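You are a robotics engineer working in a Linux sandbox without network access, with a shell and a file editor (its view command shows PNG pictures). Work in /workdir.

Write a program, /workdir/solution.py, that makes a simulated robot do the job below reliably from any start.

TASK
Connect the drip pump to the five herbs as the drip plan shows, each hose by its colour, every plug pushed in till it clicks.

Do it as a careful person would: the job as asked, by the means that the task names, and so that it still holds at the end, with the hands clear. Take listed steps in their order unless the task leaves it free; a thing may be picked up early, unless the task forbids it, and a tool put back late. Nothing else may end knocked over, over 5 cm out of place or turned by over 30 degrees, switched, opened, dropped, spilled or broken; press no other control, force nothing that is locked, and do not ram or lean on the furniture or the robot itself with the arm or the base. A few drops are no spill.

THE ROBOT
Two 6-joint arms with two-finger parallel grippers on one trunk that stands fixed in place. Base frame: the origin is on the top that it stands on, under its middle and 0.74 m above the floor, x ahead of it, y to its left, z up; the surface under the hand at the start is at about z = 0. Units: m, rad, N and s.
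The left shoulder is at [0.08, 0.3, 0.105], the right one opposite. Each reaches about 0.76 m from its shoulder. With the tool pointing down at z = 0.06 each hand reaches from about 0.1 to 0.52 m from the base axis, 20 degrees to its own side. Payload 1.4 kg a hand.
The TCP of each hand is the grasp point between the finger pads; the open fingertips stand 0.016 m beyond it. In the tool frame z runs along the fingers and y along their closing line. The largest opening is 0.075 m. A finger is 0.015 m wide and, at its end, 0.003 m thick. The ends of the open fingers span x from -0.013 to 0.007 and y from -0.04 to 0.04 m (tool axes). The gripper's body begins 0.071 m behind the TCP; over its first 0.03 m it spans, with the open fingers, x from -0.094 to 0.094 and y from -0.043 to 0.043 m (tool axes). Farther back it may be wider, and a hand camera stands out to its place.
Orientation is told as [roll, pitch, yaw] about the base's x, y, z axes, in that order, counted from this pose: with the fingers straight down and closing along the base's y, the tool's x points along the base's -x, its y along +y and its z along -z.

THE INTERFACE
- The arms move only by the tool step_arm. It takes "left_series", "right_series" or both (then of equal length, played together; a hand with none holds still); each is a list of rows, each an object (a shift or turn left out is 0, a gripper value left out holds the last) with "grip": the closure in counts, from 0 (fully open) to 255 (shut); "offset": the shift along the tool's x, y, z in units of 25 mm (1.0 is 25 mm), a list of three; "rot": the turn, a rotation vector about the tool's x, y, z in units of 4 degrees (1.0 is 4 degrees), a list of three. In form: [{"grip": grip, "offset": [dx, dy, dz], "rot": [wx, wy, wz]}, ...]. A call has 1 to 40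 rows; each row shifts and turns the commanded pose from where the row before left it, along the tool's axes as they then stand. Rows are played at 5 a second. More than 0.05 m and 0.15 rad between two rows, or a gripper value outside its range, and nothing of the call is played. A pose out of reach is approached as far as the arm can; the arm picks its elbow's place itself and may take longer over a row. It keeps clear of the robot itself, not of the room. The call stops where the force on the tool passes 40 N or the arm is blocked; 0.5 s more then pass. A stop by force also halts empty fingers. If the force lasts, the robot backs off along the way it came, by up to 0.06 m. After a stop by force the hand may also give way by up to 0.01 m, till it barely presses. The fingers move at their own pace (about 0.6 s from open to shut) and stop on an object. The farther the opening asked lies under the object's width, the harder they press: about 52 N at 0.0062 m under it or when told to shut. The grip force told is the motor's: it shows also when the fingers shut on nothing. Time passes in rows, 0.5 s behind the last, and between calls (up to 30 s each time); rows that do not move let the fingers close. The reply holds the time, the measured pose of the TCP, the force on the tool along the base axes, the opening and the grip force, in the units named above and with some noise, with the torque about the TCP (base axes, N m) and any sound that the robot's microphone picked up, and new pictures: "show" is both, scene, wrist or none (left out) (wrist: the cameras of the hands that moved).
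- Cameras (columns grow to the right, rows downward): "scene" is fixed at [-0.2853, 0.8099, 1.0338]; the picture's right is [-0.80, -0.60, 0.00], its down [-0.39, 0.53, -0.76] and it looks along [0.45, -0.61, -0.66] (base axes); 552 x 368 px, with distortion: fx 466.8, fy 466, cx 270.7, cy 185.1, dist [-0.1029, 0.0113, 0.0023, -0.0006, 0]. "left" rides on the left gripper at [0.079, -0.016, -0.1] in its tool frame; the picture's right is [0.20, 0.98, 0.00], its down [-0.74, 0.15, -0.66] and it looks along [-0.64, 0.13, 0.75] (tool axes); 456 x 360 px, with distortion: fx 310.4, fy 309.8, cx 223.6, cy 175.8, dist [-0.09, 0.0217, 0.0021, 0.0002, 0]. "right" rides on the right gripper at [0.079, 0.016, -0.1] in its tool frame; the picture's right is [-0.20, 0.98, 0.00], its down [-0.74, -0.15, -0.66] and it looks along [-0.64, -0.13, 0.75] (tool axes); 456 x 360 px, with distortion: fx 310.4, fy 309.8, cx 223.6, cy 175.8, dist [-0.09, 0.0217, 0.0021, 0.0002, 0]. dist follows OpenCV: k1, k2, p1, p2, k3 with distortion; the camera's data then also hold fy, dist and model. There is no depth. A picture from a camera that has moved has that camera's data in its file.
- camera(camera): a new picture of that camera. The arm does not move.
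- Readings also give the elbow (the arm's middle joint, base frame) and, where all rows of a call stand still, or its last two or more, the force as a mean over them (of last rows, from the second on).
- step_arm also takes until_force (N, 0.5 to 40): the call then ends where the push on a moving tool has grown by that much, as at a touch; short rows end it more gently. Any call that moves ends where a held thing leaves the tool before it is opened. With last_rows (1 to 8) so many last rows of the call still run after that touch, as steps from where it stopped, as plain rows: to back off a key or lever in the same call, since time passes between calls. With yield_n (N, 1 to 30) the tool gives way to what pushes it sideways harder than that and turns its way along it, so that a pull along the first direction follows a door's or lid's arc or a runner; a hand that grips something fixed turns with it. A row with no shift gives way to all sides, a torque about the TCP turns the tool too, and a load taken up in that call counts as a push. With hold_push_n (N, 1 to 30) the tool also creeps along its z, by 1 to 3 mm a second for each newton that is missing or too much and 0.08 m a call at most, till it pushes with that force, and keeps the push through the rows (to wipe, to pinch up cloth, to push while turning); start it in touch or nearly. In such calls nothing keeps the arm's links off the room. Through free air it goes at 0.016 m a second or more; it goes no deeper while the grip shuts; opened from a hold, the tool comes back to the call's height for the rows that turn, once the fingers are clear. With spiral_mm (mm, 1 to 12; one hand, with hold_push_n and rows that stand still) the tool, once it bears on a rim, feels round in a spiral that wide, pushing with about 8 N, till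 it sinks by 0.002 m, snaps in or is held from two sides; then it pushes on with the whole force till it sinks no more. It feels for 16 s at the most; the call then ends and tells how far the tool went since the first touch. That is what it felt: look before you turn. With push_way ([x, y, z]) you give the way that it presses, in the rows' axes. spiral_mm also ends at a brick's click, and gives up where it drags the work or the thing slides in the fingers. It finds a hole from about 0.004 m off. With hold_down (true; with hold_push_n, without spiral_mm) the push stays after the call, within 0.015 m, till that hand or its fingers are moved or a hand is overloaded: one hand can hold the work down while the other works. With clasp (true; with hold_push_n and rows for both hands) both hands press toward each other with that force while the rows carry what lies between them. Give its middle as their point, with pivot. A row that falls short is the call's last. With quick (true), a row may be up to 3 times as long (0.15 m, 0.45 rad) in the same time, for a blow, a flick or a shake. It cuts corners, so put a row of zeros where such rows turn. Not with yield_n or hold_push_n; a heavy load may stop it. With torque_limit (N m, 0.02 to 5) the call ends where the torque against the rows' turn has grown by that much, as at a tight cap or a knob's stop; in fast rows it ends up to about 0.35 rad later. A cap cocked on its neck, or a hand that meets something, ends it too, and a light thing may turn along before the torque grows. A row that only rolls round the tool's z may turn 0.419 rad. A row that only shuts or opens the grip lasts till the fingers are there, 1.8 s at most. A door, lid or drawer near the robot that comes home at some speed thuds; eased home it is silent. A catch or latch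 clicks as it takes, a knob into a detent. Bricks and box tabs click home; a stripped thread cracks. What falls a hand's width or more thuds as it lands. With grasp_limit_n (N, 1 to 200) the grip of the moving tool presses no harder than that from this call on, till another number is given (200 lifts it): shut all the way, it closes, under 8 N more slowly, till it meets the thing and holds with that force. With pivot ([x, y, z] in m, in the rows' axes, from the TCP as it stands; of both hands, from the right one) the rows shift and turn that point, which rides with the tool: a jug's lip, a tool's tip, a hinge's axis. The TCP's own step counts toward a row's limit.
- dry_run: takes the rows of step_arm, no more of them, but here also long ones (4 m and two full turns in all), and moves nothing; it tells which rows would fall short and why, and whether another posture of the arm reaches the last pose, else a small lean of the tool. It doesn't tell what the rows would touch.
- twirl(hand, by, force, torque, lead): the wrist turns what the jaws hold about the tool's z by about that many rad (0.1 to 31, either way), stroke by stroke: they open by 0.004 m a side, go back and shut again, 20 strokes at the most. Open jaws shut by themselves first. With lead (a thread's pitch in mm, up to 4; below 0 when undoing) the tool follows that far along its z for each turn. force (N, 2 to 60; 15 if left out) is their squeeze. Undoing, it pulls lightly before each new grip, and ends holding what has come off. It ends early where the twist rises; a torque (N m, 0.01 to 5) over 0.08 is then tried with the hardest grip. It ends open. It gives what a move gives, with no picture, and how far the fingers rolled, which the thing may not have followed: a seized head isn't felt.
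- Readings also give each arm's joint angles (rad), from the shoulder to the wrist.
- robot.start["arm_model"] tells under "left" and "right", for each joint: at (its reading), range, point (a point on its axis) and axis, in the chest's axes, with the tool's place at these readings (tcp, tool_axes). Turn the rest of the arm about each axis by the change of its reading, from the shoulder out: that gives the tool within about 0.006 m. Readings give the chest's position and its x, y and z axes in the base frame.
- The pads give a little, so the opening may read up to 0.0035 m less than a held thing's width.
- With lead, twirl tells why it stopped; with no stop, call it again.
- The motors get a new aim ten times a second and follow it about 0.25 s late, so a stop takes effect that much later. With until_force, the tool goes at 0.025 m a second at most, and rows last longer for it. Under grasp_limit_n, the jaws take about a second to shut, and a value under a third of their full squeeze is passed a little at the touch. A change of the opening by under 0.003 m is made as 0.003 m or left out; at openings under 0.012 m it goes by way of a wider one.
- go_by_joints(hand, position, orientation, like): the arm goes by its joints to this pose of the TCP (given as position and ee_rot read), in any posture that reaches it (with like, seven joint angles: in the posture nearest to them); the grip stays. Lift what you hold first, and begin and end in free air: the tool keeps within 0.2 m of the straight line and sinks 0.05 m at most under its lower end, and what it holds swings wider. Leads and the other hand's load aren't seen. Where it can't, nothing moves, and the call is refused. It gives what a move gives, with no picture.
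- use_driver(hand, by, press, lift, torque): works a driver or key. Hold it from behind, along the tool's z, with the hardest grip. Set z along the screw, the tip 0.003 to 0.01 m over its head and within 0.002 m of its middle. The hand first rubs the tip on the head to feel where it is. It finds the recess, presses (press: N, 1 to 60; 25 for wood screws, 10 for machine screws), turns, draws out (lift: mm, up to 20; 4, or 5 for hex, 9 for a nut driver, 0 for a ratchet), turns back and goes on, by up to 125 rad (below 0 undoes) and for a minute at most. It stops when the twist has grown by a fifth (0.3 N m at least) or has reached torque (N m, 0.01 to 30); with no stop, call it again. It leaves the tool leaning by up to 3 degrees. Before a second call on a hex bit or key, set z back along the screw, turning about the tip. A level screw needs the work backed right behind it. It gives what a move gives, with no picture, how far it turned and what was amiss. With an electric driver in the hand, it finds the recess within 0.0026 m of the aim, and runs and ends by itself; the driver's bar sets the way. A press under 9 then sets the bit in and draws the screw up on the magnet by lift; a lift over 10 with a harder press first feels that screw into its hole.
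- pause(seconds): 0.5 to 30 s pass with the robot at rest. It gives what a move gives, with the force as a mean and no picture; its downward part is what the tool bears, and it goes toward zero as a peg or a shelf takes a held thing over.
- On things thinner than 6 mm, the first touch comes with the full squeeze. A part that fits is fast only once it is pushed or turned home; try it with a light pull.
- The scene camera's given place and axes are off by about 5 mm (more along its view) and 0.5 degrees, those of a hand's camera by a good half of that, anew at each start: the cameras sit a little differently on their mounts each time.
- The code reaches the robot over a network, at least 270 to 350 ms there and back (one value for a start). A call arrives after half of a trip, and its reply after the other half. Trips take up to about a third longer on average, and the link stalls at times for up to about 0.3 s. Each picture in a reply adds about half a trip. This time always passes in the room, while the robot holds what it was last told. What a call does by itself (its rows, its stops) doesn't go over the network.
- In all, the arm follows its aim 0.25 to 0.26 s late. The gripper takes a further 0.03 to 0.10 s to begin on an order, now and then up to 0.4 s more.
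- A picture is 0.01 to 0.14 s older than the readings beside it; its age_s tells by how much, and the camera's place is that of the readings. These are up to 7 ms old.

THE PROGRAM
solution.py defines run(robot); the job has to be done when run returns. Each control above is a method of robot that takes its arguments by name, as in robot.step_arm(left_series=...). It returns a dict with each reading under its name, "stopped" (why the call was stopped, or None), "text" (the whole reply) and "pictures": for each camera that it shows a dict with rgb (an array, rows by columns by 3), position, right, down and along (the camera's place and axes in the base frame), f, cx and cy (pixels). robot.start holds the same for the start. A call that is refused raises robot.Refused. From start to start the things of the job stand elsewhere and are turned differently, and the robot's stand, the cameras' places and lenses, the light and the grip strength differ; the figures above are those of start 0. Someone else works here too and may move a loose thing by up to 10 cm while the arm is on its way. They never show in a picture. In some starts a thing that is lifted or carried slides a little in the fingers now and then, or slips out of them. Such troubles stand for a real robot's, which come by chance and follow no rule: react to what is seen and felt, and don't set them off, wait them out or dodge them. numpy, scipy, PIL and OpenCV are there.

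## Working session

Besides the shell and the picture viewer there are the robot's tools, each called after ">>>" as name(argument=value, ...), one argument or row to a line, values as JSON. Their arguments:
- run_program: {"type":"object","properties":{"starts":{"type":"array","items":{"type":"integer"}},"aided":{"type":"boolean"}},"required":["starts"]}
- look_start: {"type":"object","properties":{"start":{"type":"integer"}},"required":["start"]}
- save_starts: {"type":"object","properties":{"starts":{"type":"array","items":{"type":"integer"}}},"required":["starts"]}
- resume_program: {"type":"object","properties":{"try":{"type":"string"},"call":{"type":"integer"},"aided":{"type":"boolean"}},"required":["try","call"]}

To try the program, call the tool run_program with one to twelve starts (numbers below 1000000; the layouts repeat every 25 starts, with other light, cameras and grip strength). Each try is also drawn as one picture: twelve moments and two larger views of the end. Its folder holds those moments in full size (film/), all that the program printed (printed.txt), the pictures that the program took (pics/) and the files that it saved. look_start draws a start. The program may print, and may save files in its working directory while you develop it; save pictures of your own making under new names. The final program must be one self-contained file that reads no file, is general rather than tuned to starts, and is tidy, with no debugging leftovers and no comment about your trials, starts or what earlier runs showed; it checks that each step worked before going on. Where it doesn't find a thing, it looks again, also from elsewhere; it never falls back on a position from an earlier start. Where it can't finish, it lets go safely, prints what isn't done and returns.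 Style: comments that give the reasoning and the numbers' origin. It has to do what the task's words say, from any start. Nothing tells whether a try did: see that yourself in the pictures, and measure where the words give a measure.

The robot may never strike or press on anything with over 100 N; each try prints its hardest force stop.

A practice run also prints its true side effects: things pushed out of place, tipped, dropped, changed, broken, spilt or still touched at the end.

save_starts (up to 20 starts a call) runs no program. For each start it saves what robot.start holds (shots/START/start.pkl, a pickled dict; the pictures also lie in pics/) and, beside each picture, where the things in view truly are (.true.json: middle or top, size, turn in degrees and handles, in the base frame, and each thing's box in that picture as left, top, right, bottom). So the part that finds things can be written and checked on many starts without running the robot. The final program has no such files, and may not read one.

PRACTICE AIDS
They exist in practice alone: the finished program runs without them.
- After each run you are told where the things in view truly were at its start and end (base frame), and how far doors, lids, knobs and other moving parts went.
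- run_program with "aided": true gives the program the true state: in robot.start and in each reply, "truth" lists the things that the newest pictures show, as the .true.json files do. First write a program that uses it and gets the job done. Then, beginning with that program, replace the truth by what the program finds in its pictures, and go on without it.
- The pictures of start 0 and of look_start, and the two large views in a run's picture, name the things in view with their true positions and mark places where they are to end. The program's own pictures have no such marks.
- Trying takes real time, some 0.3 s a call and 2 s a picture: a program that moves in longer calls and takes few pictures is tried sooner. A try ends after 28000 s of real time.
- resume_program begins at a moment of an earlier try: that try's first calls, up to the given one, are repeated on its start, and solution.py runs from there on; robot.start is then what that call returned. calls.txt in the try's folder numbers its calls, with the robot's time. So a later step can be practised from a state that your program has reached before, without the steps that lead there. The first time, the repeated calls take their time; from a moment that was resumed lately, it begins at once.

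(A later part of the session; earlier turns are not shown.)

```bash
cd /workdir && cat src/10_head.py src/20_arm.py src/30_vision.py
```

```text
"""Connect the drip pump to the herbs as the drip plan shows.

The arms' readings are off by degrees, so the program first calibrates each arm against what
its hand camera sees. It then reads the plan and takes the plugs one by one: find, grasp, line
up with the socket in the hand camera, push till it clicks, check.

Units are m, rad and N. "True" poses are calibrated ones; "read" poses are the robot's own.
"""
import pickle  #DBG

import cv2
import numpy as np
from scipy.optimize import least_squares
from scipy.spatial.transform import Rotation

UP = np.array([0.0, 0.0, 1.0])

# The parts' sizes, measured in calibrated hand-camera pictures.
BARREL_R, BARREL_HALF = 0.008, 0.014    # a plug's coloured barrel; its middle is the plug's origin
PIN_R, PIN_END = 0.003, 0.026           # the brass pin ahead of it
COLLAR_R, COLLAR_END = 0.004, 0.021     # the black collar behind it
HOSE_R, HOSE_LENGTH = 0.003, 0.43
SOCKET_Z, PANEL_TOP = 0.050, 0.10       # pump and racks stand in one row, their fronts flush
# Places along that row, to the left of the pump's middle: outlets 1 to 5, then the six pots.
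OUTLETS = [0.08, 0.04, 0.0, -0.04, -0.08]
POTS = [0.38, 0.28, 0.18, -0.18, -0.28, -0.38]
SOCKETS = np.array(OUTLETS + POTS)

# Hose colours as (log R/G, log B/G) once the grey table is made neutral; brass reads as yellow.
CHROMA = {"red": (1.15, -0.12), "green": (-0.35, -0.68), "blue": (-0.5, 0.45),
          "yellow": (0.2, -1.0)}
COLOURS = list(CHROMA) + ["white"]

# A finger's front edge slopes by 42 degrees. With the hand leaning back that much from the plug,
# the finger stays behind the barrel's front and the hand's body clears the pump's tank.
TILT = np.radians(41)


class Trouble(Exception):
    """A step did not work out; the caller decides whether to try again."""


# ---------------------------------------------------------------------------- geometry

POINTING_DOWN = np.diag([-1.0, 1.0, -1.0])


def turn(vector):
    return cv2.Rodrigues(np.asarray(vector, float))[0]


def turn_vector(matrix):
    return Rotation.from_matrix(matrix).as_rotvec()


def wrap(angle):
    return (angle + np.pi) % (2 * np.pi) - np.pi


def heading(yaw, pitch=0.0):
    return np.array([np.cos(yaw) * np.cos(pitch), np.sin(yaw) * np.cos(pitch), np.sin(pitch)])


def hand_axes(yaw, tilt, roll=0.0):
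    """Tool axes with the fingers tilted from straight down toward yaw, rolled about that heading."""
    return turn(yaw * UP) @ turn([roll, 0, 0]) @ turn([0, -tilt, 0]) @ POINTING_DOWN


class Panel:
    """The common front of the pump and the racks."""

    def __init__(self, x, y, yaw):
        self.middle = np.array([x, y, SOCKET_Z])
        self.yaw = yaw
        self.inward = heading(yaw)
        self.left = heading(yaw + np.pi / 2)
        self.seated = {}                # the colour of the plug in each socket that has one

    def socket(self, index):
        return self.middle + np.multiply.outer(SOCKETS[index], self.left)

    def gap(self, points):
        """How far points lie in front of the panel."""
        return (self.middle - points) @ self.inward

    def clearance(self, points):
        """Distance to the panel, to the tank and plants (9 mm behind it, 0.19 m high) and to the
        plan's board (0.1 m behind it)."""
        gap, z = self.gap(points), points[..., 2]
        return np.min([np.maximum(gap, z - PANEL_TOP), np.maximum(gap + 0.009, z - 0.19),
                       gap + 0.1], axis=0)

    def plug_clearance(self, points):
        """Distance to the seated plugs, which stand out by 0.045 m with the hose's stiff end."""
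        ahead = np.maximum(self.gap(points) - 0.045 + BARREL_R, 0)
        return min((np.linalg.norm([ahead, (points - self.socket(index)) @ self.left,
                                    points[:, 2] - SOCKET_Z], axis=0).min() - BARREL_R
                    for index in self.seated), default=1.0)


# ---------------------------------------------------------------------------- arms

class Arm:
    """One arm's kinematics, calibration and latest readings."""

    JOINTS = [0, 1, 3, 4, 5, 6]         # the readings' third joint is a dummy
    # The calibration, as prior and spread: six joint offsets, a shift of the whole arm, the
    # camera's shift and turn on its mount, and for the wrist's pitch and yaw the sag per N m and
    # the play that the hand's weight takes up.
    PRIOR = np.r_[np.zeros(15), np.radians([0.4, 1.0, 1.0, 0.5])]
    SPREAD = np.r_[np.radians([0.7, 0.5, 1.2, 2.5, 2.5, 3.0]), 0.012, 0.006, 0.006,
                   [0.003] * 3, np.radians([0.3] * 3), np.radians([0.2, 0.5, 0.3, 0.2])]
    # Measured: the joints give like springs (N m per rad), and friction makes each trail its
    # command by a fixed angle.
    STIFFNESS = np.array([250, 250, 250, 15, 17, 15])
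    FRICTION = np.array([0.0007, 0.002, 0.0015, 0.007, 0.007, 0.007])
    # Under a push the wrist's pitch and yaw bend further than they read (rad per N m).
    FLEX = np.radians([0, 0, 0, 0.25, 0.7, 0])

    def __init__(self, start, name):
        self.name = name
        self.side = 1 if name == "left" else -1
        model, chest = start["arm_model"][name], np.array(start["chest position"])
        self.zero = np.array(model["at"])[self.JOINTS]
        self.limits = np.array(model["range"])[self.JOINTS]
        self.points = np.array(model["point"])[self.JOINTS] + chest
        axes = np.array(model["axis"])[self.JOINTS]
        self.axes = axes / np.linalg.norm(axes, axis=1, keepdims=True)
        self.tcp = np.array(model["tcp"]) + chest
        self.tool = Rotation.from_matrix(np.array(model["tool_axes"]).T).as_matrix()
        self.calibration = self.PRIOR.copy()
        self.table_colour = None
        self.parked = False
        self.note(start)
        self.aim_at_reading()

    def aim_at_reading(self):
        self.command, self.aim = self.q, self.read      # as joints, and as the pose rows start from
        self.slack = np.zeros(6)        # how far each joint trails its command through friction

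    def note(self, reply):
        self.opening = reply[self.name + "_finger_gap"]
        self.read = (np.array(reply[self.name + "_position"]),
                     Rotation.from_euler("xyz", reply[self.name + "_ee_rot"]).as_matrix()
                     @ POINTING_DOWN)
        # The pose is told more finely than the joints, so these are refined to agree with it.
        q = np.array(reply[self.name + "_joint angles"])[self.JOINTS]
        miss, jacobian = self.miss(q, *self.read)
        self.q = q + np.linalg.solve(jacobian.T @ jacobian + 2e-5 * np.eye(6), jacobian.T @ miss)
        self.force = np.array(reply.get(self.name + "_mean force", reply[self.name + "_ft_force"]))  #DBG

    def chain(self, q):
        """The TCP's place and axes, and a point on and the direction of each joint's axis."""
        axes, shift = np.eye(3), np.zeros(3)
        points, directions = np.empty((6, 3)), np.empty((6, 3))
        for i in range(6):
            points[i], directions[i] = axes @ self.points[i] + shift, axes @ self.axes[i]
            axes = axes @ turn(self.axes[i] * (q[i] - self.zero[i]))
            shift = points[i] - axes @ self.points[i]
        return axes @ self.tcp + shift, axes @ self.tool, points, directions

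    def wrist_load(self, q):
        """The weight's torque on the wrist's pitch and yaw joints, from rough link masses."""
        place, axes, points, directions = self.chain(q)
        masses = np.array([0.45, 0.4, 0.6])
        centres = np.array([(points[3] + points[4]) / 2, points[5], place + axes @ [-0.04, 0, -0.11]])
        return np.array([np.cross(masses[j - 3:] @ (centres[j - 3:] - points[j]), -9.8 * UP)
                         @ directions[j] for j in (3, 4)])

    @staticmethod
    def joint_error(load, calibration):
        error = calibration[:6].copy()
        error[3:5] += calibration[15:17] * load + calibration[17:19] * np.tanh(load / 0.05)
        return error

    def true_pose(self, q):
        place, axes, _, _ = self.chain(q + self.joint_error(self.wrist_load(q), self.calibration))
        return place + self.calibration[6:9], axes

    @property
    def pose(self):
        return self.true_pose(self.q)

    def miss(self, q, place, axes):
        """What posture q lacks of a pose, and the Jacobian; turns count with a lever of 0.1 m."""
        at, now, points, directions = self.chain(q)
        return (np.r_[place - at, 0.1 * turn_vector(axes @ now.T)],
                np.vstack([np.cross(directions, at - points).T, 0.1 * directions.T]))

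    def solve(self, place, axes, q, margin=0.04):
        """Joint readings that give this true pose, or come nearest to it, and the miss left."""
        q = np.array(q, float)
        low, high = self.limits[:, 0] + margin, self.limits[:, 1] - margin
        low[2] = 0.3                    # a straight elbow is a singularity
        for step in range(40):
            if step % 3 == 0:
                error = self.joint_error(self.wrist_load(q), self.calibration)
            miss, jacobian = self.miss(q + error, place - self.calibration[6:9], axes)
            pull = jacobian.T @ miss
            jacobian[:, ((q <= low) & (pull < 0)) | ((q >= high) & (pull > 0))] = 0
            change = np.linalg.solve(jacobian.T @ jacobian + 2e-5 * np.eye(6), jacobian.T @ miss)
            size = np.abs(change).max()
            q = np.clip(q + change * 0.5 / max(size, 0.5), low, high)
            if size < 2e-4 and step % 3 == 0:
                break
        return q, np.linalg.norm(miss)

    def reach(self, place, axes):
        """As solve, from a posture that faces the place with the wrist turned toward the goal."""
        base = self.points[0]
        bearing = np.arctan2(place[1] - base[1], place[0] - base[0])
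        forward = -axes[:, 0] + axes[:, 2]
        twist = wrap(np.arctan2(forward[1], forward[0]) - bearing)
        return self.solve(place, axes, [bearing * self.axes[0, 2], 0.3, 1.7, 1.0, 1.57,
                                        np.clip(twist * self.side, -2, 2)])

    def outline(self, q, opening):
        """Points on the hand's outline: the fingertips first, then the rest."""
        place, axes, points, directions = self.chain(
            q + self.joint_error(self.wrist_load(q), self.calibration))
        half = opening / 2
        corners = [(0.007, half + 0.003, 0.016), (-0.005, half + 0.003, 0.016),
                   (-0.025, half + 0.008, -0.009), (-0.049, half + 0.014, -0.027),
                   (0.007, half + 0.012, -0.02), (0.007, 0.043, -0.06), (0.01, 0.043, -0.09),
                   (-0.09, 0.043, -0.06), (-0.094, 0.043, -0.1), (-0.075, 0.03, -0.19)]
        local = [(x, s * y, z) for x, y, z in corners for s in (1, -1)]
        # The camera is a 25 mm cube on a stalk.
        local += [(0.085 + x, y - 0.017 * self.side, -0.105 + z)
                  for x, z in ((0.015, 0.012), (0.015, -0.015)) for y in (-0.013, 0.013)]
        # The wrist's yaw motor sticks out 0.055 m along its axis.
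        motor = points[4] + 0.055 * self.side * directions[4] + 0.03 * np.r_[np.eye(3), -np.eye(3)]
        return np.vstack([place + np.array(local) @ axes.T, motor]) + self.calibration[6:9]


# ---------------------------------------------------------------------------- pictures

class View:
    """A picture with its camera's true pose."""

    def __init__(self, picture, arm=None):
        self.rgb = picture["rgb"]
        self.height, self.width = self.rgb.shape[:2]
        self.matrix = np.array([[picture["f"], 0, picture["cx"]], [0, picture["fy"], picture["cy"]],
                                [0, 0, 1.0]])
        self.focal = picture["f"]
        self.distortion = np.array(picture["dist"], float)
        axes = Rotation.from_matrix(np.array([picture[k] for k in ("right", "down", "along")]).T)
        self.read = (np.array(picture["position"], float), axes.as_matrix())
        self.place, self.axes = self.read
        self.arm = arm
        self._shades = self._slopes = None
        if arm:
            self.q, self.load, self.opening = arm.q, arm.wrist_load(arm.q), arm.opening
            self.plain_tool = arm.chain(arm.q)[:2]
            self.calibrate(arm.calibration)

    def calibrate(self, calibration):
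        """Work out where the hand and its camera truly were."""
        place, axes, _, _ = self.arm.chain(self.q + self.arm.joint_error(self.load, calibration))
        place = place + calibration[6:9]
        change = axes @ self.plain_tool[1].T
        self.tool = (place, axes)
        self.place = place + change @ (self.read[0] - self.plain_tool[0]) + axes @ calibration[9:12]
        self.axes = turn(axes @ calibration[12:15]) @ change @ self.read[1]

    def project(self, points):
        local = (np.atleast_2d(points) - self.place) @ self.axes
        x, y = (local[:, :2] / np.maximum(local[:, 2:], 1e-4)).T
        k1, k2, p1, p2, k3 = self.distortion
        r2 = np.minimum(x * x + y * y, 1.5)     # the lens model only holds within the picture
        radial = 1 + k1 * r2 + k2 * r2 ** 2 + k3 * r2 ** 3
        x, y = np.clip(x, -5, 5), np.clip(y, -5, 5)
        bent = np.c_[x * radial + 2 * p1 * x * y + p2 * (r2 + 2 * x * x),
                     y * radial + 2 * p2 * x * y + p1 * (r2 + 2 * y * y)]
        return bent * np.diag(self.matrix)[:2] + self.matrix[:2, 2]

    def rays(self, pixels):
        flat = cv2.undistortPoints(np.asarray(pixels, float).reshape(-1, 1, 2), self.matrix,
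                                   self.distortion).reshape(-1, 2)
        rays = np.c_[flat, np.ones(len(flat))] @ self.axes.T
        return rays / np.linalg.norm(rays, axis=1, keepdims=True)

    def hit(self, pixels, point, normal=UP):
        """Where the pixels' rays meet a plane; far away for rays that don't."""
        rays = self.rays(pixels)
        length = (point - self.place) @ normal / (rays @ normal + 1e-12)
        return self.place + rays * np.where(length > 0, length, 100.0)[:, None]

    def margin(self, pixels):
        """How far pixels lie inside the picture."""
        return np.minimum(pixels, [self.width - 1, self.height - 1] - pixels).min(axis=-1)

    def table_colour(self):
        """The colour of the bare table between the robot and the racks, if enough of it shows."""
        rows, columns = np.mgrid[2:self.height:4, 2:self.width:4].reshape(2, -1)
        points = self.hit(np.c_[columns, rows], np.zeros(3))
        on_table = (points[:, 0] > 0.1) & (points[:, 0] < 0.38) & (np.abs(points[:, 1]) < 0.5)
        colours = cv2.blur(self.rgb, (3, 3))[rows, columns][on_table] + 4.0
        colours = colours[(colours.min(axis=1) > 65) & (colours.max(axis=1) < 1.5 * colours.min(axis=1))]
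        return np.median(colours, axis=0) if len(colours) > 150 else None

    @property
    def shades(self):
        """For each hose colour, and for "dark", a map from 0 to 1 of how much a pixel is of it."""
        if self._shades is None:
            neutral = self.arm.table_colour if self.arm else self.table_colour()
            pixels = (cv2.GaussianBlur(self.rgb.astype(np.float32), (0, 0), 0.6) + 4) \
< truncated lines 308-316 >
...shades[colour] = (np.clip((share - 0.2) / 0.5, 0, 1)
                                  * np.clip((0.17 + 0.12 * share - off) / 0.08, 0, 1)
                                  * np.clip((value - 0.15) / 0.1, 0, 1))
            # White is told from the table by being 1.5 times as bright as the table around it.
            grey = pixels.mean(axis=2)
            table = np.where((saturation < 0.15) & (grey > 0.55), grey, 1.0)[::4, ::4]
            table = cv2.medianBlur(np.clip(table * 100, 0, 255).astype(np.uint8), 27) / 100
            table = cv2.resize(table, (self.width, self.height))
            shades["white"] = (np.clip((grey / table - 1.05) / 0.25, 0, 1)
                               * np.clip((0.25 - saturation) / 0.1, 0, 1))
            self._shades = shades
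        return self._shades

    def slopes(self, points, outward):
        """At points of an outline: how steeply each colour's logarithm changes per pixel across
        the outline (outward) and along it."""
        if self._slopes is None:
            image = cv2.GaussianBlur(np.log(self.rgb.astype(np.float32) + 25), (0, 0), 0.9)
            self._slopes = [cv2.Sobel(image, cv2.CV_32F, *order, scale=1 / 8) for order in ((1, 0), (0, 1))]
        shape = points.shape[:2] + (2,)
        pixels = self.project(points.reshape(-1, 3)).reshape(shape)
        # The outline's normals hardly differ between the poses tried, so one set serves all.
        normal = self.project(points[0] + 0.0005 * outward) - pixels[0]
        normal /= np.linalg.norm(normal, axis=1, keepdims=True) + 1e-9
        right, down = (cv2.remap(slope, pixels.astype(np.float32), None, cv2.INTER_LINEAR)
                       for slope in self._slopes)
        return (right * normal[:, :1] + down * normal[:, 1:], down * normal[:, :1] - right * normal[:, 1:])


def best_of(score, size, count=1500):
    """The vector that scores best under a unit normal prior, and its score. Edges give many narrow
    peaks, so this draws samples and narrows down on the best (cross-entropy search)."""
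    random = np.random.default_rng(0)
    mean, covariance = np.zeros(size), np.eye(size)
    samples = np.zeros((0, size))
    for draw in (4 * count, count, count, count, count, count // 2, count // 2, count // 2):
        samples = np.vstack([samples, random.multivariate_normal(mean, covariance, draw)])
        scores = score(samples)
        order = np.argsort(0.004 * np.square(samples).sum(axis=1) - scores)[:max(draw // 60, 20)]
        samples = samples[order]
        mean, covariance = samples[:10].mean(axis=0), 1.5 * np.cov(samples.T) + 1e-5 * np.eye(size)
    return samples[0], scores[order[0]]


def find_fingertips(view):
    """Pixels of the open fingers' two tips, where they stand out against a bright ground."""
    value = cv2.GaussianBlur(view.rgb.max(axis=2).astype(np.float32), (0, 0), 0.6)
    tips = []
    for column, row in view.project(view.tool[0] + FINGERTIPS @ view.tool[1].T).round().astype(int):
        patch = cv2.resize(value[row - 16:row + 24, column - 24:column + 24], None, fx=4, fy=4)
        dark, bright = np.percentile(patch, [5, 75])
        _, labels = cv2.connectedComponents((patch < (dark + bright) / 2).astype(np.uint8))
        finger = np.bincount(labels[-1], minlength=2)[1:].argmax() + 1
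        rows, columns = np.nonzero(labels == finger)
        if bright < 1.4 * dark or len(rows) < 400 or rows.min() == 0:
            return None
        end = rows < rows.min() + 12
        tips.append((np.array([columns[end].mean(), rows[end].mean()]) + 0.5) / 4 - 0.5
                    + [column - 24, row - 16])
    return np.array(tips)


# What find_fingertips marks, in the tool frame: just inside each finger's rear corner.
FINGERTIPS = np.array([[0.006, -0.0388, 0.0152], [0.006, 0.0388, 0.0152]])


def find_rings(view):
    """Pixels of the sockets' middles: bright ellipses with a dark hole in the middle."""
    grey = cv2.GaussianBlur(view.rgb.astype(np.float32).mean(axis=2), (0, 0), 0.6)
    groups = []
    for level in (45, 55, 70, 85, 105, 130, 160):       # the rings are metal and vary in brightness
        contours, tree = cv2.findContours((grey > level).astype(np.uint8), cv2.RETR_CCOMP,
                                          cv2.CHAIN_APPROX_NONE)
        for contour, (_, _, hole, parent) in zip(contours, tree[0] if contours else []):
            if parent >= 0 or hole < 0 or not 15 <= len(contour) <= 200:
                continue
            middle, (short, long), _ = cv2.fitEllipse(contour)
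            if (short > 0.4 * long
                    and abs(cv2.contourArea(contour) / (np.pi * short * long / 4) - 1) < 0.06
                    and np.linalg.norm(contours[hole].reshape(-1, 2).mean(axis=0) - middle) < 0.1 * long):
                same = [g for g in groups if np.linalg.norm(np.subtract(g[0], middle)) < 3]
                if same:
                    same[0].append(middle)
                else:
                    groups.append([middle])
    return np.array([np.median(g, axis=0) for g in groups]).reshape(-1, 2)


class Plug:
    """A plug's colour, the middle of its barrel and the way that its pin points."""

    def __init__(self, colour, place, axis):
        self.colour, self.place, self.axis = colour, place, axis

    @property
    def yaw(self):
        return np.arctan2(self.axis[1], self.axis[0])

    @property
    def pitch(self):
        return np.arcsin(self.axis[2])


class PlugPatch:
    """The pixels around a plug in one view, to be compared with the plug's silhouette."""

    def __init__(self, view, colour, place):
        self.view, self.colour = view, colour
        self.pixel = np.linalg.norm(place - view.place) / view.focal       # its size at the plug
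        column, row = view.project(place)[0].round().astype(int)
        reach = int(0.039 / self.pixel) + 2
        step = max(1, reach // 24)
        rows, columns = np.mgrid[row - reach:row + reach + 1:step,
                                 column - reach:column + reach + 1:step].reshape(2, -1)
        inside = view.margin(np.c_[columns, rows]) >= 0
        rows, columns = rows[inside], columns[inside]
        self.rays = view.rays(np.c_[columns, rows]) if len(rows) else np.zeros((0, 3))
        seen = {name: shade[rows, columns] for name, shade in view.shades.items()}
        self.own, self.brass, self.dark = seen[colour], seen["yellow"], seen["dark"]
        # Fingers and other hoses may hide the plug, so their pixels tell little.
        hiding = [shade for name, shade in seen.items() if name not in (colour, "yellow")]
        self.weight = 1 - 0.8 * np.max(hiding, axis=0)

    def cover(self, place, axis, blur=0.5):
        """How much of each pixel the barrel, the pin, the collar and the hose's end take."""
        offset = self.view.place - place
        cosine = self.rays @ axis
        sine = np.sqrt(np.maximum(1 - cosine ** 2, 1e-6))
        across = np.abs(self.rays @ np.cross(offset, axis)) / sine
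        along = (offset @ axis - cosine * (self.rays @ offset)) / sine

        def cylinder(start, end, radius, bevel):
            cap = np.sqrt(np.maximum((radius - bevel) ** 2 - across ** 2, 0)) * np.abs(cosine)
            side = across - radius + bevel
            ends = np.maximum((start + bevel) * sine - along, along - (end - bevel) * sine) - cap
            outside = (np.hypot(np.maximum(side, 0), np.maximum(ends, 0))
                       + np.minimum(np.maximum(side, ends), 0) - bevel)
            return 1 / (1 + np.exp(np.clip(outside / (blur * self.pixel), -30, 30)))

        parts = [cylinder(BARREL_HALF, PIN_END, PIN_R, 0.002),
                 cylinder(-BARREL_HALF, BARREL_HALF, BARREL_R, 0.002),
                 cylinder(-COLLAR_END, -BARREL_HALF, COLLAR_R, 0.0005),
                 cylinder(-COLLAR_END - 0.006, -COLLAR_END, HOSE_R, 0.0005)]
        free = 1.0
        for i in range(4) if offset @ axis > 0 else range(3, -1, -1):     # nearer parts hide the rest
            parts[i], free = parts[i] * free, free * (1 - parts[i])
        return parts

    def misfit(self, place, axis, blur=0.5):
        pin, barrel, collar, hose = self.cover(place, axis, blur)
        if self.colour == "yellow":
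            return np.r_[self.weight * (pin + barrel + hose - self.own), 0.7 * collar * (1 - self.dark)]
        return np.r_[self.weight * (barrel + hose - self.own), self.weight * (pin - self.brass),
                     0.7 * collar * (1 - self.dark)]

    def match(self, place, axis):
        """The shares of the barrel, the pin and the collar that have their colours."""
        pin, barrel, collar, _ = self.cover(place, axis)
        return [part @ shade / max(part.sum(), 1.0)
                for part, shade in ((barrel, self.own), (pin, self.brass), (collar, self.dark))]


def find_plugs(view, colour, panel):
    """The plugs of one colour that lie on the table in this view."""
    # A barrel is where the colour is 16 mm wide; the hose is only 6 mm.
    width = cv2.distanceTransform((view.shades[colour] > 0.4).astype(np.uint8), cv2.DIST_L2, 5)
    smooth = cv2.GaussianBlur(width, (0, 0), 1.0)
    rows, columns = np.nonzero((smooth >= cv2.dilate(smooth, np.ones((5, 5)))) & (width > 1.5))
    if not len(rows):
        return []
    places = view.hit(np.c_[columns, rows], BARREL_R * UP)
    sizes = width[rows, columns] * ((places - view.place) @ view.axes[:, 2]) / view.focal / BARREL_R
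    likely = ((sizes > 0.6) & (sizes < 1.6) & (panel.gap(places) > -0.015) & (places[:, 0] > -0.05)
              & (np.abs(places[:, 1]) < 0.7))
    plugs, tried = [], []
    for i in sorted(np.flatnonzero(likely), key=lambda i: -sizes[i]):
        if any(np.linalg.norm(places[i] - p) < 0.012 for p in tried):
            continue
        tried.append(places[i])
        patch = PlugPatch(view, colour, places[i])
        yaw = min(np.radians(np.arange(0, 360, 20)),
                  key=lambda y: np.square(patch.misfit(places[i], heading(y), 1.0)).sum())
        fits = [least_squares(lambda v: patch.misfit(np.r_[v[:2], BARREL_R], heading(v[2])),
                              [*places[i][:2], y], x_scale=[0.002, 0.002, 0.1], max_nfev=12, ftol=1e-3)
                for y in (yaw, yaw + np.pi)]
        best = min(fits, key=lambda fit: fit.cost).x
        plug = Plug(colour, np.r_[best[:2], BARREL_R], heading(best[2]))
        plug.barrel, plug.pin, plug.collar = patch.match(plug.place, plug.axis)
        plug.view, plug.pixel = view, view.project(plug.place)[0]
        plug.whole = view.margin(view.project(
            plug.place + np.outer([PIN_END, -COLLAR_END], plug.axis))).min() > 0
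        plug.range = np.linalg.norm(plug.place - view.place)
        if plug.barrel > 0.5 and max(plug.pin, plug.collar) > 0.2 \
                and all(np.linalg.norm(plug.place - p.place) > 0.015 for p in plugs):
            plugs.append(plug)
    return plugs


def find_hose(view, colour, panel):
    """Short straight stretches of one hose on the table, as if they were plugs."""
    rows, columns = np.nonzero(view.shades[colour] > 0.4)
    if not len(rows):
        return []
    points = view.hit(np.c_[columns, rows], HOSE_R * UP)
    points = points[(panel.gap(points) > 0) & (np.linalg.norm(points - view.place, axis=1) < 0.45)]
    stretches = []
    for seed in points[::5]:
        if all(np.linalg.norm(seed - other.place) > 0.01 for other in stretches):
            near = points[np.linalg.norm(points - seed, axis=1) < 0.016]
            if len(near) > 30:
                spreads, directions = np.linalg.eigh(np.cov(near.T))
                if spreads[1] < 0.0028 ** 2 and spreads[2] > 0.008 ** 2:        # 6 by 32 mm
                    stretches.append(Plug(colour, near.mean(axis=0), directions[:, 2]))
    return stretches


def plug_outline():
    """Points on the edges that a plug shows from behind, as (distance along it, radius, angle
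    round it); angle 0 faces the camera. The hose hides the rear rim's far side."""
    arcs = [(0.0118, 0.0079, -80, 80, 17), (-0.0125, 0.0079, 85, 150, 9), (-0.0125, 0.0079, 210, 275, 9),
            (-BARREL_HALF, 0.0047, -115, 115, 19), (-COLLAR_END, HOSE_R, -95, 95, 11)]
    points = [(along, radius, angle) for along, radius, first, last, count in arcs
              for angle in np.radians(np.linspace(first, last, count))]
    points += [(along, 0.0079, side * np.pi / 2) for along in np.linspace(-0.008, 0.008, 4) for side in (1, -1)]
    return np.array(points).T


def fit_plug(views, guess, spread):
    """A plug's full pose from close views from behind, by its edges, as the hand's shadow spoils
    its colour. spread is how far it may be from the guess: along, across, up, in yaw and pitch."""
    frame = turn(guess.yaw * UP) @ turn([0, -guess.pitch, 0])
    along, radius, angle = plug_outline()

    def poses(samples):
        change = samples * spread
        return guess.place + change[:, :3] @ frame.T, heading(change[:, 3], change[:, 4]).T @ frame.T

    def score(samples):
        places, axes = poses(samples)
        total = 0
        for view in views:
            sideways = np.cross(axes, view.place - places)
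            sideways /= np.linalg.norm(sideways, axis=1, keepdims=True)
            outward = (np.cross(sideways, axes)[:, None] * np.cos(angle)[:, None]
                       + sideways[:, None] * np.sin(angle)[:, None])
            points = places[:, None] + axes[:, None] * along[:, None] + outward * radius[:, None]
            across, lengthwise = (np.linalg.norm(s, axis=2) for s in view.slopes(points, outward[0]))
            edge = np.maximum(across - lengthwise, 0)
            total = total + (edge / (edge + 0.08)).mean(axis=1)
        return total / len(views)

    best, quality = best_of(score, 5)
    places, axes = poses(best[None])
    plug = Plug(guess.colour, places[0], axes[0])
    plug.quality = quality
    return plug


def fit_sockets(view, panel, sockets, spread):
    """How far these sockets lie from where they are expected, by their rings' outer (8.5 mm) and
    inner (3.5 mm) edges, and the share of those edges found. spread: inward, leftward, upward."""
    angle = np.radians(np.r_[np.arange(0, 360, 12), np.arange(0, 360, 30)])
    radius = np.r_[[0.0085] * 30, [0.0035] * 12]
    radial = np.outer(np.cos(angle), panel.left) + np.outer(np.sin(angle), UP)
    outline = (sockets[:, None] + radial * radius[:, None]).reshape(-1, 3)
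    to_bright = np.tile(radial * np.where(radius > 0.005, -1, 1)[:, None], (len(sockets), 1))
    frame = np.array([panel.inward, panel.left, UP])

    def score(samples):
        points = outline + (samples * spread @ frame)[:, None]
        across, lengthwise = (s.mean(axis=2) for s in view.slopes(points, to_bright))
        edge = np.maximum(across - np.abs(lengthwise), 0)
        return (edge / (edge + 0.08)).mean(axis=1) * len(sockets)

    best, quality = best_of(score, 3, count=400)
    return best * spread @ frame, quality
```

```bash
cd /workdir && cat src/50_motion.py src/60_hand.py
```

```text
# ---------------------------------------------------------------------------- motion

OPEN, SHUT = 0, 255


def grip_for(opening):
    return int(round(255 * (1 - opening / 0.075)))


class Rig:
    """Moves the arms through true poses, clear of the table and the panel, and takes pictures."""

    def __init__(self, robot):
        self.robot = robot
        self.arms = [Arm(robot.start, name) for name in ("left", "right")]
        self.panel = Panel(0.41, 0.0, 0.0)      # a cautious bound until it has been seen
        self.reply = robot.start
        self.heard = ""
        self.anchor = None              # where the other end of the hose in hand is seated
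        self.log = []  #DBG

    def other(self, arm):
        return self.arms[1 - self.arms.index(arm)]

    def take(self, reply):
        self.reply = reply
        self.heard += "".join(line for line in reply["text"].splitlines() if line.startswith("heard"))
        for arm in self.arms:
            arm.note(reply)
        self.record()  #DBG
        return reply

    def record(self):  #DBG
        self.log.append(dict(self.reply, aims=[a.aim for a in self.arms], commands=[a.command for a in self.arms], slacks=[a.slack for a in self.arms], cals=[a.calibration.copy() for a in self.arms], tabs=[a.table_colour for a in self.arms], panel=(*self.panel.middle[:2], self.panel.yaw), tag=getattr(self, "tag", "")))  #DBG
  #DBG
    def follow(self, arm, path, grip=None, rest=0, look=False, step=0.045):
        """Command these postures in turn, in rows of at most step; rest adds rows that stand still.
        With look, it returns the hand camera's View."""
        rows, arm.parked = [], False
        for q in path:
            (place, axes), (goal, goal_axes) = arm.aim, arm.chain(q)[:2]
            rotation = turn_vector(axes.T @ goal_axes)
            count = int(max(np.linalg.norm(goal - place) / step, np.linalg.norm(rotation) / 0.14)) + 1
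            for _ in range(count):
                rows.append({"offset": (axes.T @ (goal - place) / count / 0.025).tolist(),
                             "rot": (rotation / count / np.radians(4)).tolist()})
                axes = axes @ turn(rotation / count)
            arm.slack = np.clip(arm.slack + q - arm.command, -Arm.FRICTION, Arm.FRICTION)
            arm.command, arm.aim = q, (goal, goal_axes)
        rows = rows + [{} for _ in range(rest)] or [{}]
        if grip is not None:
            rows[0]["grip"] = grip
        while rows:
            now, rows = rows[:40], rows[40:]
            reply = self.take(self.robot.step_arm(**{arm.name + "_series": now},
                                                  show="wrist" if look and not rows else "none"))
            if reply["stopped"]:
                self.reset_aim(arm)
                raise Trouble(f"the {arm.name} arm stopped: {reply['stopped']}")
        return self.look(arm) if look else None

    def look(self, arm):
        pictures = self.reply["pictures"]
        if arm.name not in pictures:
            pictures = self.robot.camera(camera=arm.name)["pictures"]
            self.reply = dict(self.reply, pictures=pictures); self.record()  #DBG
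        return View(pictures[arm.name], arm)

    def reset_aim(self, arm):
        """Rows are relative to a commanded pose that the robot doesn't tell, and a stop changes it.
        One absolute move, to where the hand is, makes it known again."""
        reply = self.reply
        arm.aim_at_reading()
        try:
            self.take(self.robot.go_by_joints(hand=arm.name, position=reply[arm.name + "_position"],
                                              orientation=reply[arm.name + "_ee_rot"],
                                              like=reply[arm.name + "_joint angles"]))
        except self.robot.Refused as refusal:
            print(f"The {arm.name} arm's aim stays as it is: {refusal}")

    def clearance(self, arm, q, opening=0.03):
        """The hand's least distances from the panel and the robot's three feet, and from the table."""
        points = arm.outline(q, opening)
        feet = [(a.points[0, :2], 0.06) for a in self.arms] + [(np.zeros(2), 0.045)]
        room = min(np.maximum(np.linalg.norm(points[:, :2] - middle, axis=1) - radius,
                              points[:, 2] - 0.16).min() for middle, radius in feet)
        return min(self.panel.clearance(points).min(), room), points[:, 2].min()

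    def line(self, arm, q, place, axes, spacing=0.02):
        """Joint readings along a straight line from posture q to a true pose."""
        start, start_axes = arm.true_pose(q)
        rotation = turn_vector(axes @ start_axes.T)
        count = int(max(np.linalg.norm(place - start) / spacing, np.linalg.norm(rotation) / 0.13)) + 1
        path = []
        for share in np.arange(1, count + 1) / count:
            q, _ = arm.solve(start + share * (place - start), turn(share * rotation) @ start_axes, q)
            path.append(q)
        return path

    def slide(self, arm, place, axes, **options):
        """A straight move to a true pose; the hand ends a few millimetres short."""
        return self.follow(arm, self.line(arm, arm.q, place, axes, spacing=0.04), **options)

    def settle(self, arm, place, axes, tolerance=0.001, tries=3):
        """A short straight move to a true pose, with each joint's friction taken up first, repeated
        till the readings agree. Returns what is still missing."""
        for attempt in range(tries):
            path = self.line(arm, arm.q, place, axes)
            move = path[-1] - arm.q
            # Joints that are right to about 0.2 mm at the fingers are left alone.
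            wanted = np.abs(move) > [0.0006, 0.0006, 0.0006, 0.0012, 0.0012, 0.008]
            lead = arm.command - arm.q + wanted * (Arm.FRICTION * np.sign(move) - arm.slack)
            self.follow(arm, [q + lead for q in [arm.q] + path], rest=2)
            now, now_axes = arm.pose
            miss = place - now
            if np.linalg.norm(miss) > 0.003: print("      settle", np.round(miss * 1000, 1), np.round(np.degrees(turn_vector(axes @ now_axes.T)), 1), np.round(arm.force))  #DBG
            if np.linalg.norm(miss) < tolerance or np.linalg.norm(miss) > 0.008 and attempt:
                break                   # there, or blocked
        return miss

    def sweep(self, arm, start, goal, straight):
        """Postures from start to goal, by the joints; with straight, the TCP keeps to a line."""
        ends = arm.true_pose(start)[0], arm.true_pose(goal)[0]
        count = int(max(np.abs(goal - start).max() / 0.12, np.linalg.norm(ends[1] - ends[0]) / 0.04)) + 1
        path = []
        for share in np.arange(1, count + 1) / count:
            q = start + share * (goal - start)
            if straight:
                q, _ = arm.solve(ends[0] + share * (ends[1] - ends[0]), arm.true_pose(q)[1], q)
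            path.append(q)
        return path

    def raised(self, arm, q, height):
        """The posture near q with the hand at least that high, and well back from the panel."""
        place, axes = arm.true_pose(q)
        points = arm.outline(q, 0.03)
        shift = (max(0.0, height - points[:, 2].min()) * UP
                 - max(0.0, 0.035 - self.panel.clearance(points).min()) * self.panel.inward)
        return arm.solve(place + shift, axes, q)[0]

    def route(self, arm, goal, height):
        """A path to a posture: up and back from the panel, across at that height, then down."""
        first, last = self.raised(arm, arm.q, height), self.raised(arm, goal, height)
        middle = arm.reach(np.array([0.26, 0.2 * arm.side, 0.15]), hand_axes(0, np.radians(25)))[0]
        options = []
        for stops, straight in (([], True), ([], False), ([middle], True), ([middle], False)):
            stops = [first] + stops + [last]
            across = [q for a, b in zip(stops, stops[1:]) for q in self.sweep(arm, a, b, straight)]
            room = np.min([self.clearance(arm, q) for q in across] - np.array([0.012, height - 0.015]))
            if self.anchor is not None:
                room = min(room, HOSE_LENGTH - max(np.linalg.norm(arm.true_pose(q)[0] - self.anchor)
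                                                   for q in across))
            options.append((room, across))
            if room > 0:
                break
        across = max(options, key=lambda option: option[0])[1]
        if room <= 0: print("   tight route", [round(o[0], 3) for o in options])  #DBG
        path = self.sweep(arm, arm.q, first, True) + across + self.sweep(arm, last, goal, True)
        return [q for before, q in zip([arm.q] + path, path) if np.abs(q - before).max() > 1e-3] or [goal]

    def travel(self, arm, goal, height=0.08, **options):
        """Go to a posture over the seated plugs, with the other arm out of the way."""
        self.park(self.other(arm))
        return self.follow(arm, self.route(arm, goal, height), **options)

    def park(self, arm):
        if not arm.parked:
            aside = arm.reach(np.array([0.2, 0.45 * arm.side, 0.16]), hand_axes(0.7 * arm.side, 0.45))[0]
            self.follow(arm, self.route(arm, aside, 0.09))
            arm.parked = True


# ---------------------------------------------------------------------------- handling one plug

# Around a plug the fingers open only this far, so as not to take a neighbouring hose with it.
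AJAR = 0.023


class Grasp:
    """Where a plug's middle sits in the tool frame, and which way its pin points there."""

    def __init__(self, seat, axis, reverse=False, roll=0.0):
        self.seat, self.axis, self.reverse, self.roll = seat, axis, reverse, roll

    @classmethod
    def planned(cls, tilt=TILT, roll=0.0, reverse=False, radius=BARREL_R, above=0.002):
        """The hand leans back by tilt and sideways by roll, its fingertips above the table by so
        much. Their lowest corners are 6.5 mm behind the barrel's middle, which centres the pads."""
        up = np.array([-np.sin(tilt), 0, -np.cos(tilt)])
        forward = np.array([-np.cos(tilt), 0, np.sin(tilt)])
        depth = (radius - above - 0.009 * abs(np.sin(roll))) / np.cos(roll)
        return cls(np.array([0.007, 0, 0.016]) + depth * up + 0.0065 * forward * np.sin(tilt) / np.sin(TILT),
                   -forward if reverse else forward, reverse, roll)

    def measured(self, plug, tool):
        """This grasp as it turned out, from the plug's pose and the tool's."""
        return Grasp(tool[1].T @ (plug.place - tool[0]), tool[1].T @ plug.axis, self.reverse)

    def pose(self, place, yaw):
        """The tool's pose with the plug lying level at this place."""
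        up = np.cross(self.axis, [0, -1.0 if self.reverse else 1.0, 0])
        up /= np.linalg.norm(up)
        axes = turn(yaw * UP) @ turn([self.roll, 0, 0]) @ np.array([self.axis, np.cross(up, self.axis), up])
        return place - axes @ self.seat, axes

    def plug(self, colour, tool):
        return Plug(colour, tool[0] + tool[1] @ self.seat, tool[1] @ self.axis)


def show(p): return '%s %s yaw %.0f pitch %.1f q %.2f' % (p.colour, np.round(p.place * 1000), np.degrees(p.yaw), np.degrees(p.pitch), getattr(p, 'quality', 0))  #DBG
def showg(g): return 'seat %s tilt %.1f skew %.1f roll %.0f%s' % (np.round(g.seat * 1000, 1), np.degrees(np.arctan2(abs(g.axis[2]), abs(g.axis[0]))), np.degrees(g.axis[1]), np.degrees(g.roll), ' rev' * g.reverse)  #DBG
  #DBG
  #DBG
class Hand:
    """What one arm can do with a plug."""

    def __init__(self, rig, arm):
        self.rig, self.arm = rig, arm
        self.grasp = None               # set while something is between the shut fingers

    def posture(self, grasp, plug, room=0.004):
        """The posture for this grasp of a plug on the table, if it can be had from above."""
        rig, arm = self.rig, self.arm
        place, axes = grasp.pose(plug.place, plug.yaw)
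        q, miss = arm.reach(place, axes)
        if miss > 0.002 or rig.clearance(arm, q, AJAR)[0] < room:
            return None
        above, miss = arm.solve(place + 0.05 * UP, axes, q)
        if miss > 0.01 or rig.clearance(arm, above, AJAR)[0] < room - 0.004:
            return None
        points = arm.outline(q, AJAR)[:14]
        between = (points[:, None] + np.linspace(0, 1, 5)[:, None, None, None] * (points - points[:, None]))
        return q if rig.panel.plug_clearance(between.reshape(-1, 3)) > 0.003 else None

    def serves(self, index, grasp=Grasp.planned()):
        """Whether a plug held like this can be pushed home in that socket."""
        panel = self.rig.panel
        q, miss = self.arm.reach(*grasp.pose(panel.socket(index) - BARREL_HALF * panel.inward, panel.yaw))
        return miss < 0.002 and self.rig.clearance(self.arm, q, AJAR)[0] > 0.001

    def hover(self, grasp, plug):
        """Go above a plug, ready to take it, and look at it."""
        place, axes = grasp.pose(plug.place, plug.yaw)
        q = self.arm.solve(place + 0.05 * UP, axes, self.arm.reach(place, axes)[0])[0]
        self.rig.tag = "hover"  #DBG
        return self.rig.travel(self.arm, q, grip=grip_for(AJAR), rest=1, look=True)

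    def approach(self, grasp, plug, height):
        """Bring the fingers to this height over their place at the plug."""
        if self.posture(grasp, plug, room=0.001) is None:
            raise Trouble(f"the {plug.colour} plug does not lie where it can be taken like this")
        place, axes = grasp.pose(plug.place, plug.yaw)
        # Fingers that touch something are not corrected: pressing would make them slide on closing.
        return self.rig.settle(self.arm, place + height * UP, axes, 0.002, tries=2 if height else 1)

    def pick(self, grasp, plug, view):
        """Take a plug that this view, from hover, shows."""
        rig, arm = self.rig, self.arm
        rig.tag = "near"  #DBG
        self.approach(grasp, plug, 0.018)
        if not grasp.reverse:
            fitted = fit_plug([view, rig.look(arm)], plug, np.array([0.003, 0.002, 0.0015, 0.1, 0.06]))
            print("   fit ", show(fitted))  #DBG
            if fitted.quality > 0.3:
                plug = fitted
        rig.tag = "down"  #DBG
        miss = self.approach(grasp, plug, 0)
        rig.tag = "shut"  #DBG
        rig.follow(arm, [], grip=SHUT, rest=1)
        print("   miss", np.round(miss * 1000, 1), "gap", arm.opening)  #DBG
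        if not self.holds_plug():
            raise Trouble(f"the fingers did not close on the {plug.colour} plug alone")
        # Closing centres the plug between the fingers and turns it square to them.
        self.grasp = grasp.measured(plug, arm.pose)
        self.grasp.seat[1] = self.grasp.axis[1] = 0
        self.grasp.axis /= np.linalg.norm(self.grasp.axis)
        print("   expect ", showg(self.grasp))  #DBG

    def holds_plug(self):
        return 0.0125 < self.arm.opening < 0.0175     # the pads give, so a barrel reads 0.0145

    def put_down(self, spot):
        rig, arm = self.rig, self.arm
        rig.tag = "put"  #DBG
        place, axes = self.grasp.pose(spot.place + 0.003 * UP, spot.yaw)
        rig.travel(arm, arm.reach(place, axes)[0], rest=1)
        self.let_go()

    def let_go(self):
        rig, arm = self.rig, self.arm
        self.grasp = None
        rig.follow(arm, [], grip=grip_for(AJAR), rest=1)
        place, axes = arm.pose
        rig.tag = "away"  #DBG
        rig.slide(arm, place + 0.035 * UP - 0.012 * rig.panel.inward, axes, rest=1)

    def before(self, socket, gap, shift=np.zeros(3)):
        """The tool's pose with the pin's end that far in front of a socket."""
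        panel = self.rig.panel
        return self.grasp.pose(socket - (PIN_END + gap) * panel.inward + shift, panel.yaw)

    def line_up(self, colour, index):
        """Measure the plug in the fingers and the socket in one picture; returns the socket."""
        rig, arm, panel = self.rig, self.arm, self.rig.panel
        socket = panel.socket(index)
        # From a little below and aside the camera sees the whole ring over the plug.
        place, axes = self.before(socket, 0.012, -0.012 * UP - 0.0067 * arm.side * panel.left)
        rig.tag = "carry"  #DBG
        if np.linalg.norm(place - arm.pose[0]) > 0.05:
            rig.travel(arm, arm.reach(place + 0.012 * UP - 0.008 * panel.inward, axes)[0])
        rig.tag = "low"  #DBG
        rig.settle(arm, place, axes, 0.003, tries=2)
        view = rig.look(arm)
        if not self.holds_plug():
            raise Trouble(f"the {colour} plug has slipped from the fingers")
        guess, spread = self.grasp.plug(colour, view.tool), np.array([0.003, 0.0008, 0.002, 0.015, 0.06])
        plug = fit_plug([view], guess, spread)
        if plug.quality < 0.4:                          # it may have slid on the way
            plug = max(plug, fit_plug([view], guess, spread * [2, 1, 2.5, 1, 2.5]), key=lambda p: p.quality)
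        self.grasp = self.grasp.measured(plug, view.tool)
        offset, quality = fit_sockets(view, panel, socket[None], np.array([0.001, 0.003, 0.003]))
        print("   in hand", showg(self.grasp), "q %.2f" % plug.quality, "ring", np.round(offset * 1000, 1), "q %.2f" % quality)  #DBG
        if not self.serves(index, self.grasp):
            raise Trouble(f"the {colour} plug sits badly in the fingers")
        return socket + offset * (quality > 0.3)

    def feel_into(self, socket):
        """Let the pin find the hole, which has to be met within 1 mm. It starts 1 mm high, as the
        wrist dips under the push."""
        rig, arm = self.rig, self.arm
        rig.tag = "before"  #DBG
        rig.settle(arm, *self.before(socket, 0.004, 0.001 * UP), 0.0012)
        rig.tag = "spiral"  #DBG
        reply = rig.take(rig.robot.step_arm(**{arm.name + "_series": [{}] * 3}, hold_push_n=8,
                                            spiral_mm=4, push_way=self.grasp.axis.tolist()))
        rig.reset_aim(arm)
        print("   spiral", (reply["stopped"] or "None")[:60], self.tell(socket))  #DBG
        return "sank" in (reply["stopped"] or "") or "snap" in rig.heard

    def tell(self, socket, bend=0):  #DBG
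        place, axes = self.arm.true_pose(self.arm.q - bend)  #DBG
        tip = place + axes @ (self.grasp.seat + PIN_END * self.grasp.axis)  #DBG
        twist = turn_vector(axes @ self.before(socket, 0)[1].T)  #DBG
        truth = [np.array(t["centre"]) for t in self.rig.reply.get("truth", []) if "plug" in t["name"]]  #DBG
        return "tip %s twist %s %s" % (np.round((tip - socket) * 1000, 1), np.round(np.degrees(twist), 1), self.rig.heard)  #DBG
  #DBG
    def push(self, socket):
        """Push the plug home. It jams when tilted by 4 degrees and the wrist is soft, so each joint
        is commanded beyond its place by just what the force bends it. Returns whether it clicked."""
        rig, arm, inward = self.rig, self.arm, self.rig.panel.inward
        pin = self.grasp.seat + PIN_END * self.grasp.axis
        straight = self.before(socket, 0)[1]
        bend, trim = np.zeros(6), np.zeros(3)

        def press(force, lean=np.zeros(3)):
            nonlocal bend, trim
            place, axes = arm.true_pose(arm.q - bend)
            tip, goal = place + axes @ pin, turn(trim + lean) @ straight
            q = arm.solve(tip - goal @ pin, goal, arm.q)[0]
            _, _, points, directions = arm.chain(q)
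            torque = np.cross(directions, tip - points) @ inward * force
            bend = Arm.FLEX * torque
            rig.follow(arm, [q + torque / Arm.STIFFNESS + bend], rest=1, step=0.012)
            left = turn_vector(turn(lean) @ straight @ arm.true_pose(arm.q - bend)[1].T)
            trim = np.clip(trim + 0.4 * left, -0.06, 0.06)
            print("     F", force, self.tell(socket, bend), np.round(np.degrees(trim), 1))  #DBG

        rig.tag = "push"  #DBG
        # A push fit takes up to 25 N. If that isn't enough, the plug is rocked by 2.5 degrees.
        steps = [(force,) for force in (4, 9, 14, 18, 22, 25, 28)] + [
            (28, 0.045 * way) for way in (-rig.panel.left, UP, rig.panel.left, -UP)]
        for step in steps:
            if "snap" in rig.heard:
                break
            press(*step)
        press(3)                        # enough to stay put while the fingers open
        return "snap" in rig.heard

    def draw_back(self, socket):
        """Take the pin off the panel or out of its hole; a pin that sticks needs a longer pull."""
        rig, arm, panel = self.rig, self.arm, self.rig.panel
        rig.tag = "out"  #DBG
        for pull in (0.015, 0.015, 0.022, 0.03):
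            plug = self.grasp.plug(None, arm.pose)
            if panel.gap(plug.place) > PIN_END + 0.004:
                break
            rig.slide(arm, *self.grasp.pose(plug.place - pull * panel.inward, panel.yaw), rest=1, step=0.008)

    def insert(self, colour, index):
        rig = self.rig
        for _ in range(3):
            socket = self.line_up(colour, index)
            rig.heard = ""
            if self.feel_into(socket) and self.push(socket):
                self.let_go()
                rig.look(self.arm)  #DBG
                return
            self.draw_back(socket)
        raise Trouble(f"the {colour} plug does not click in")
```

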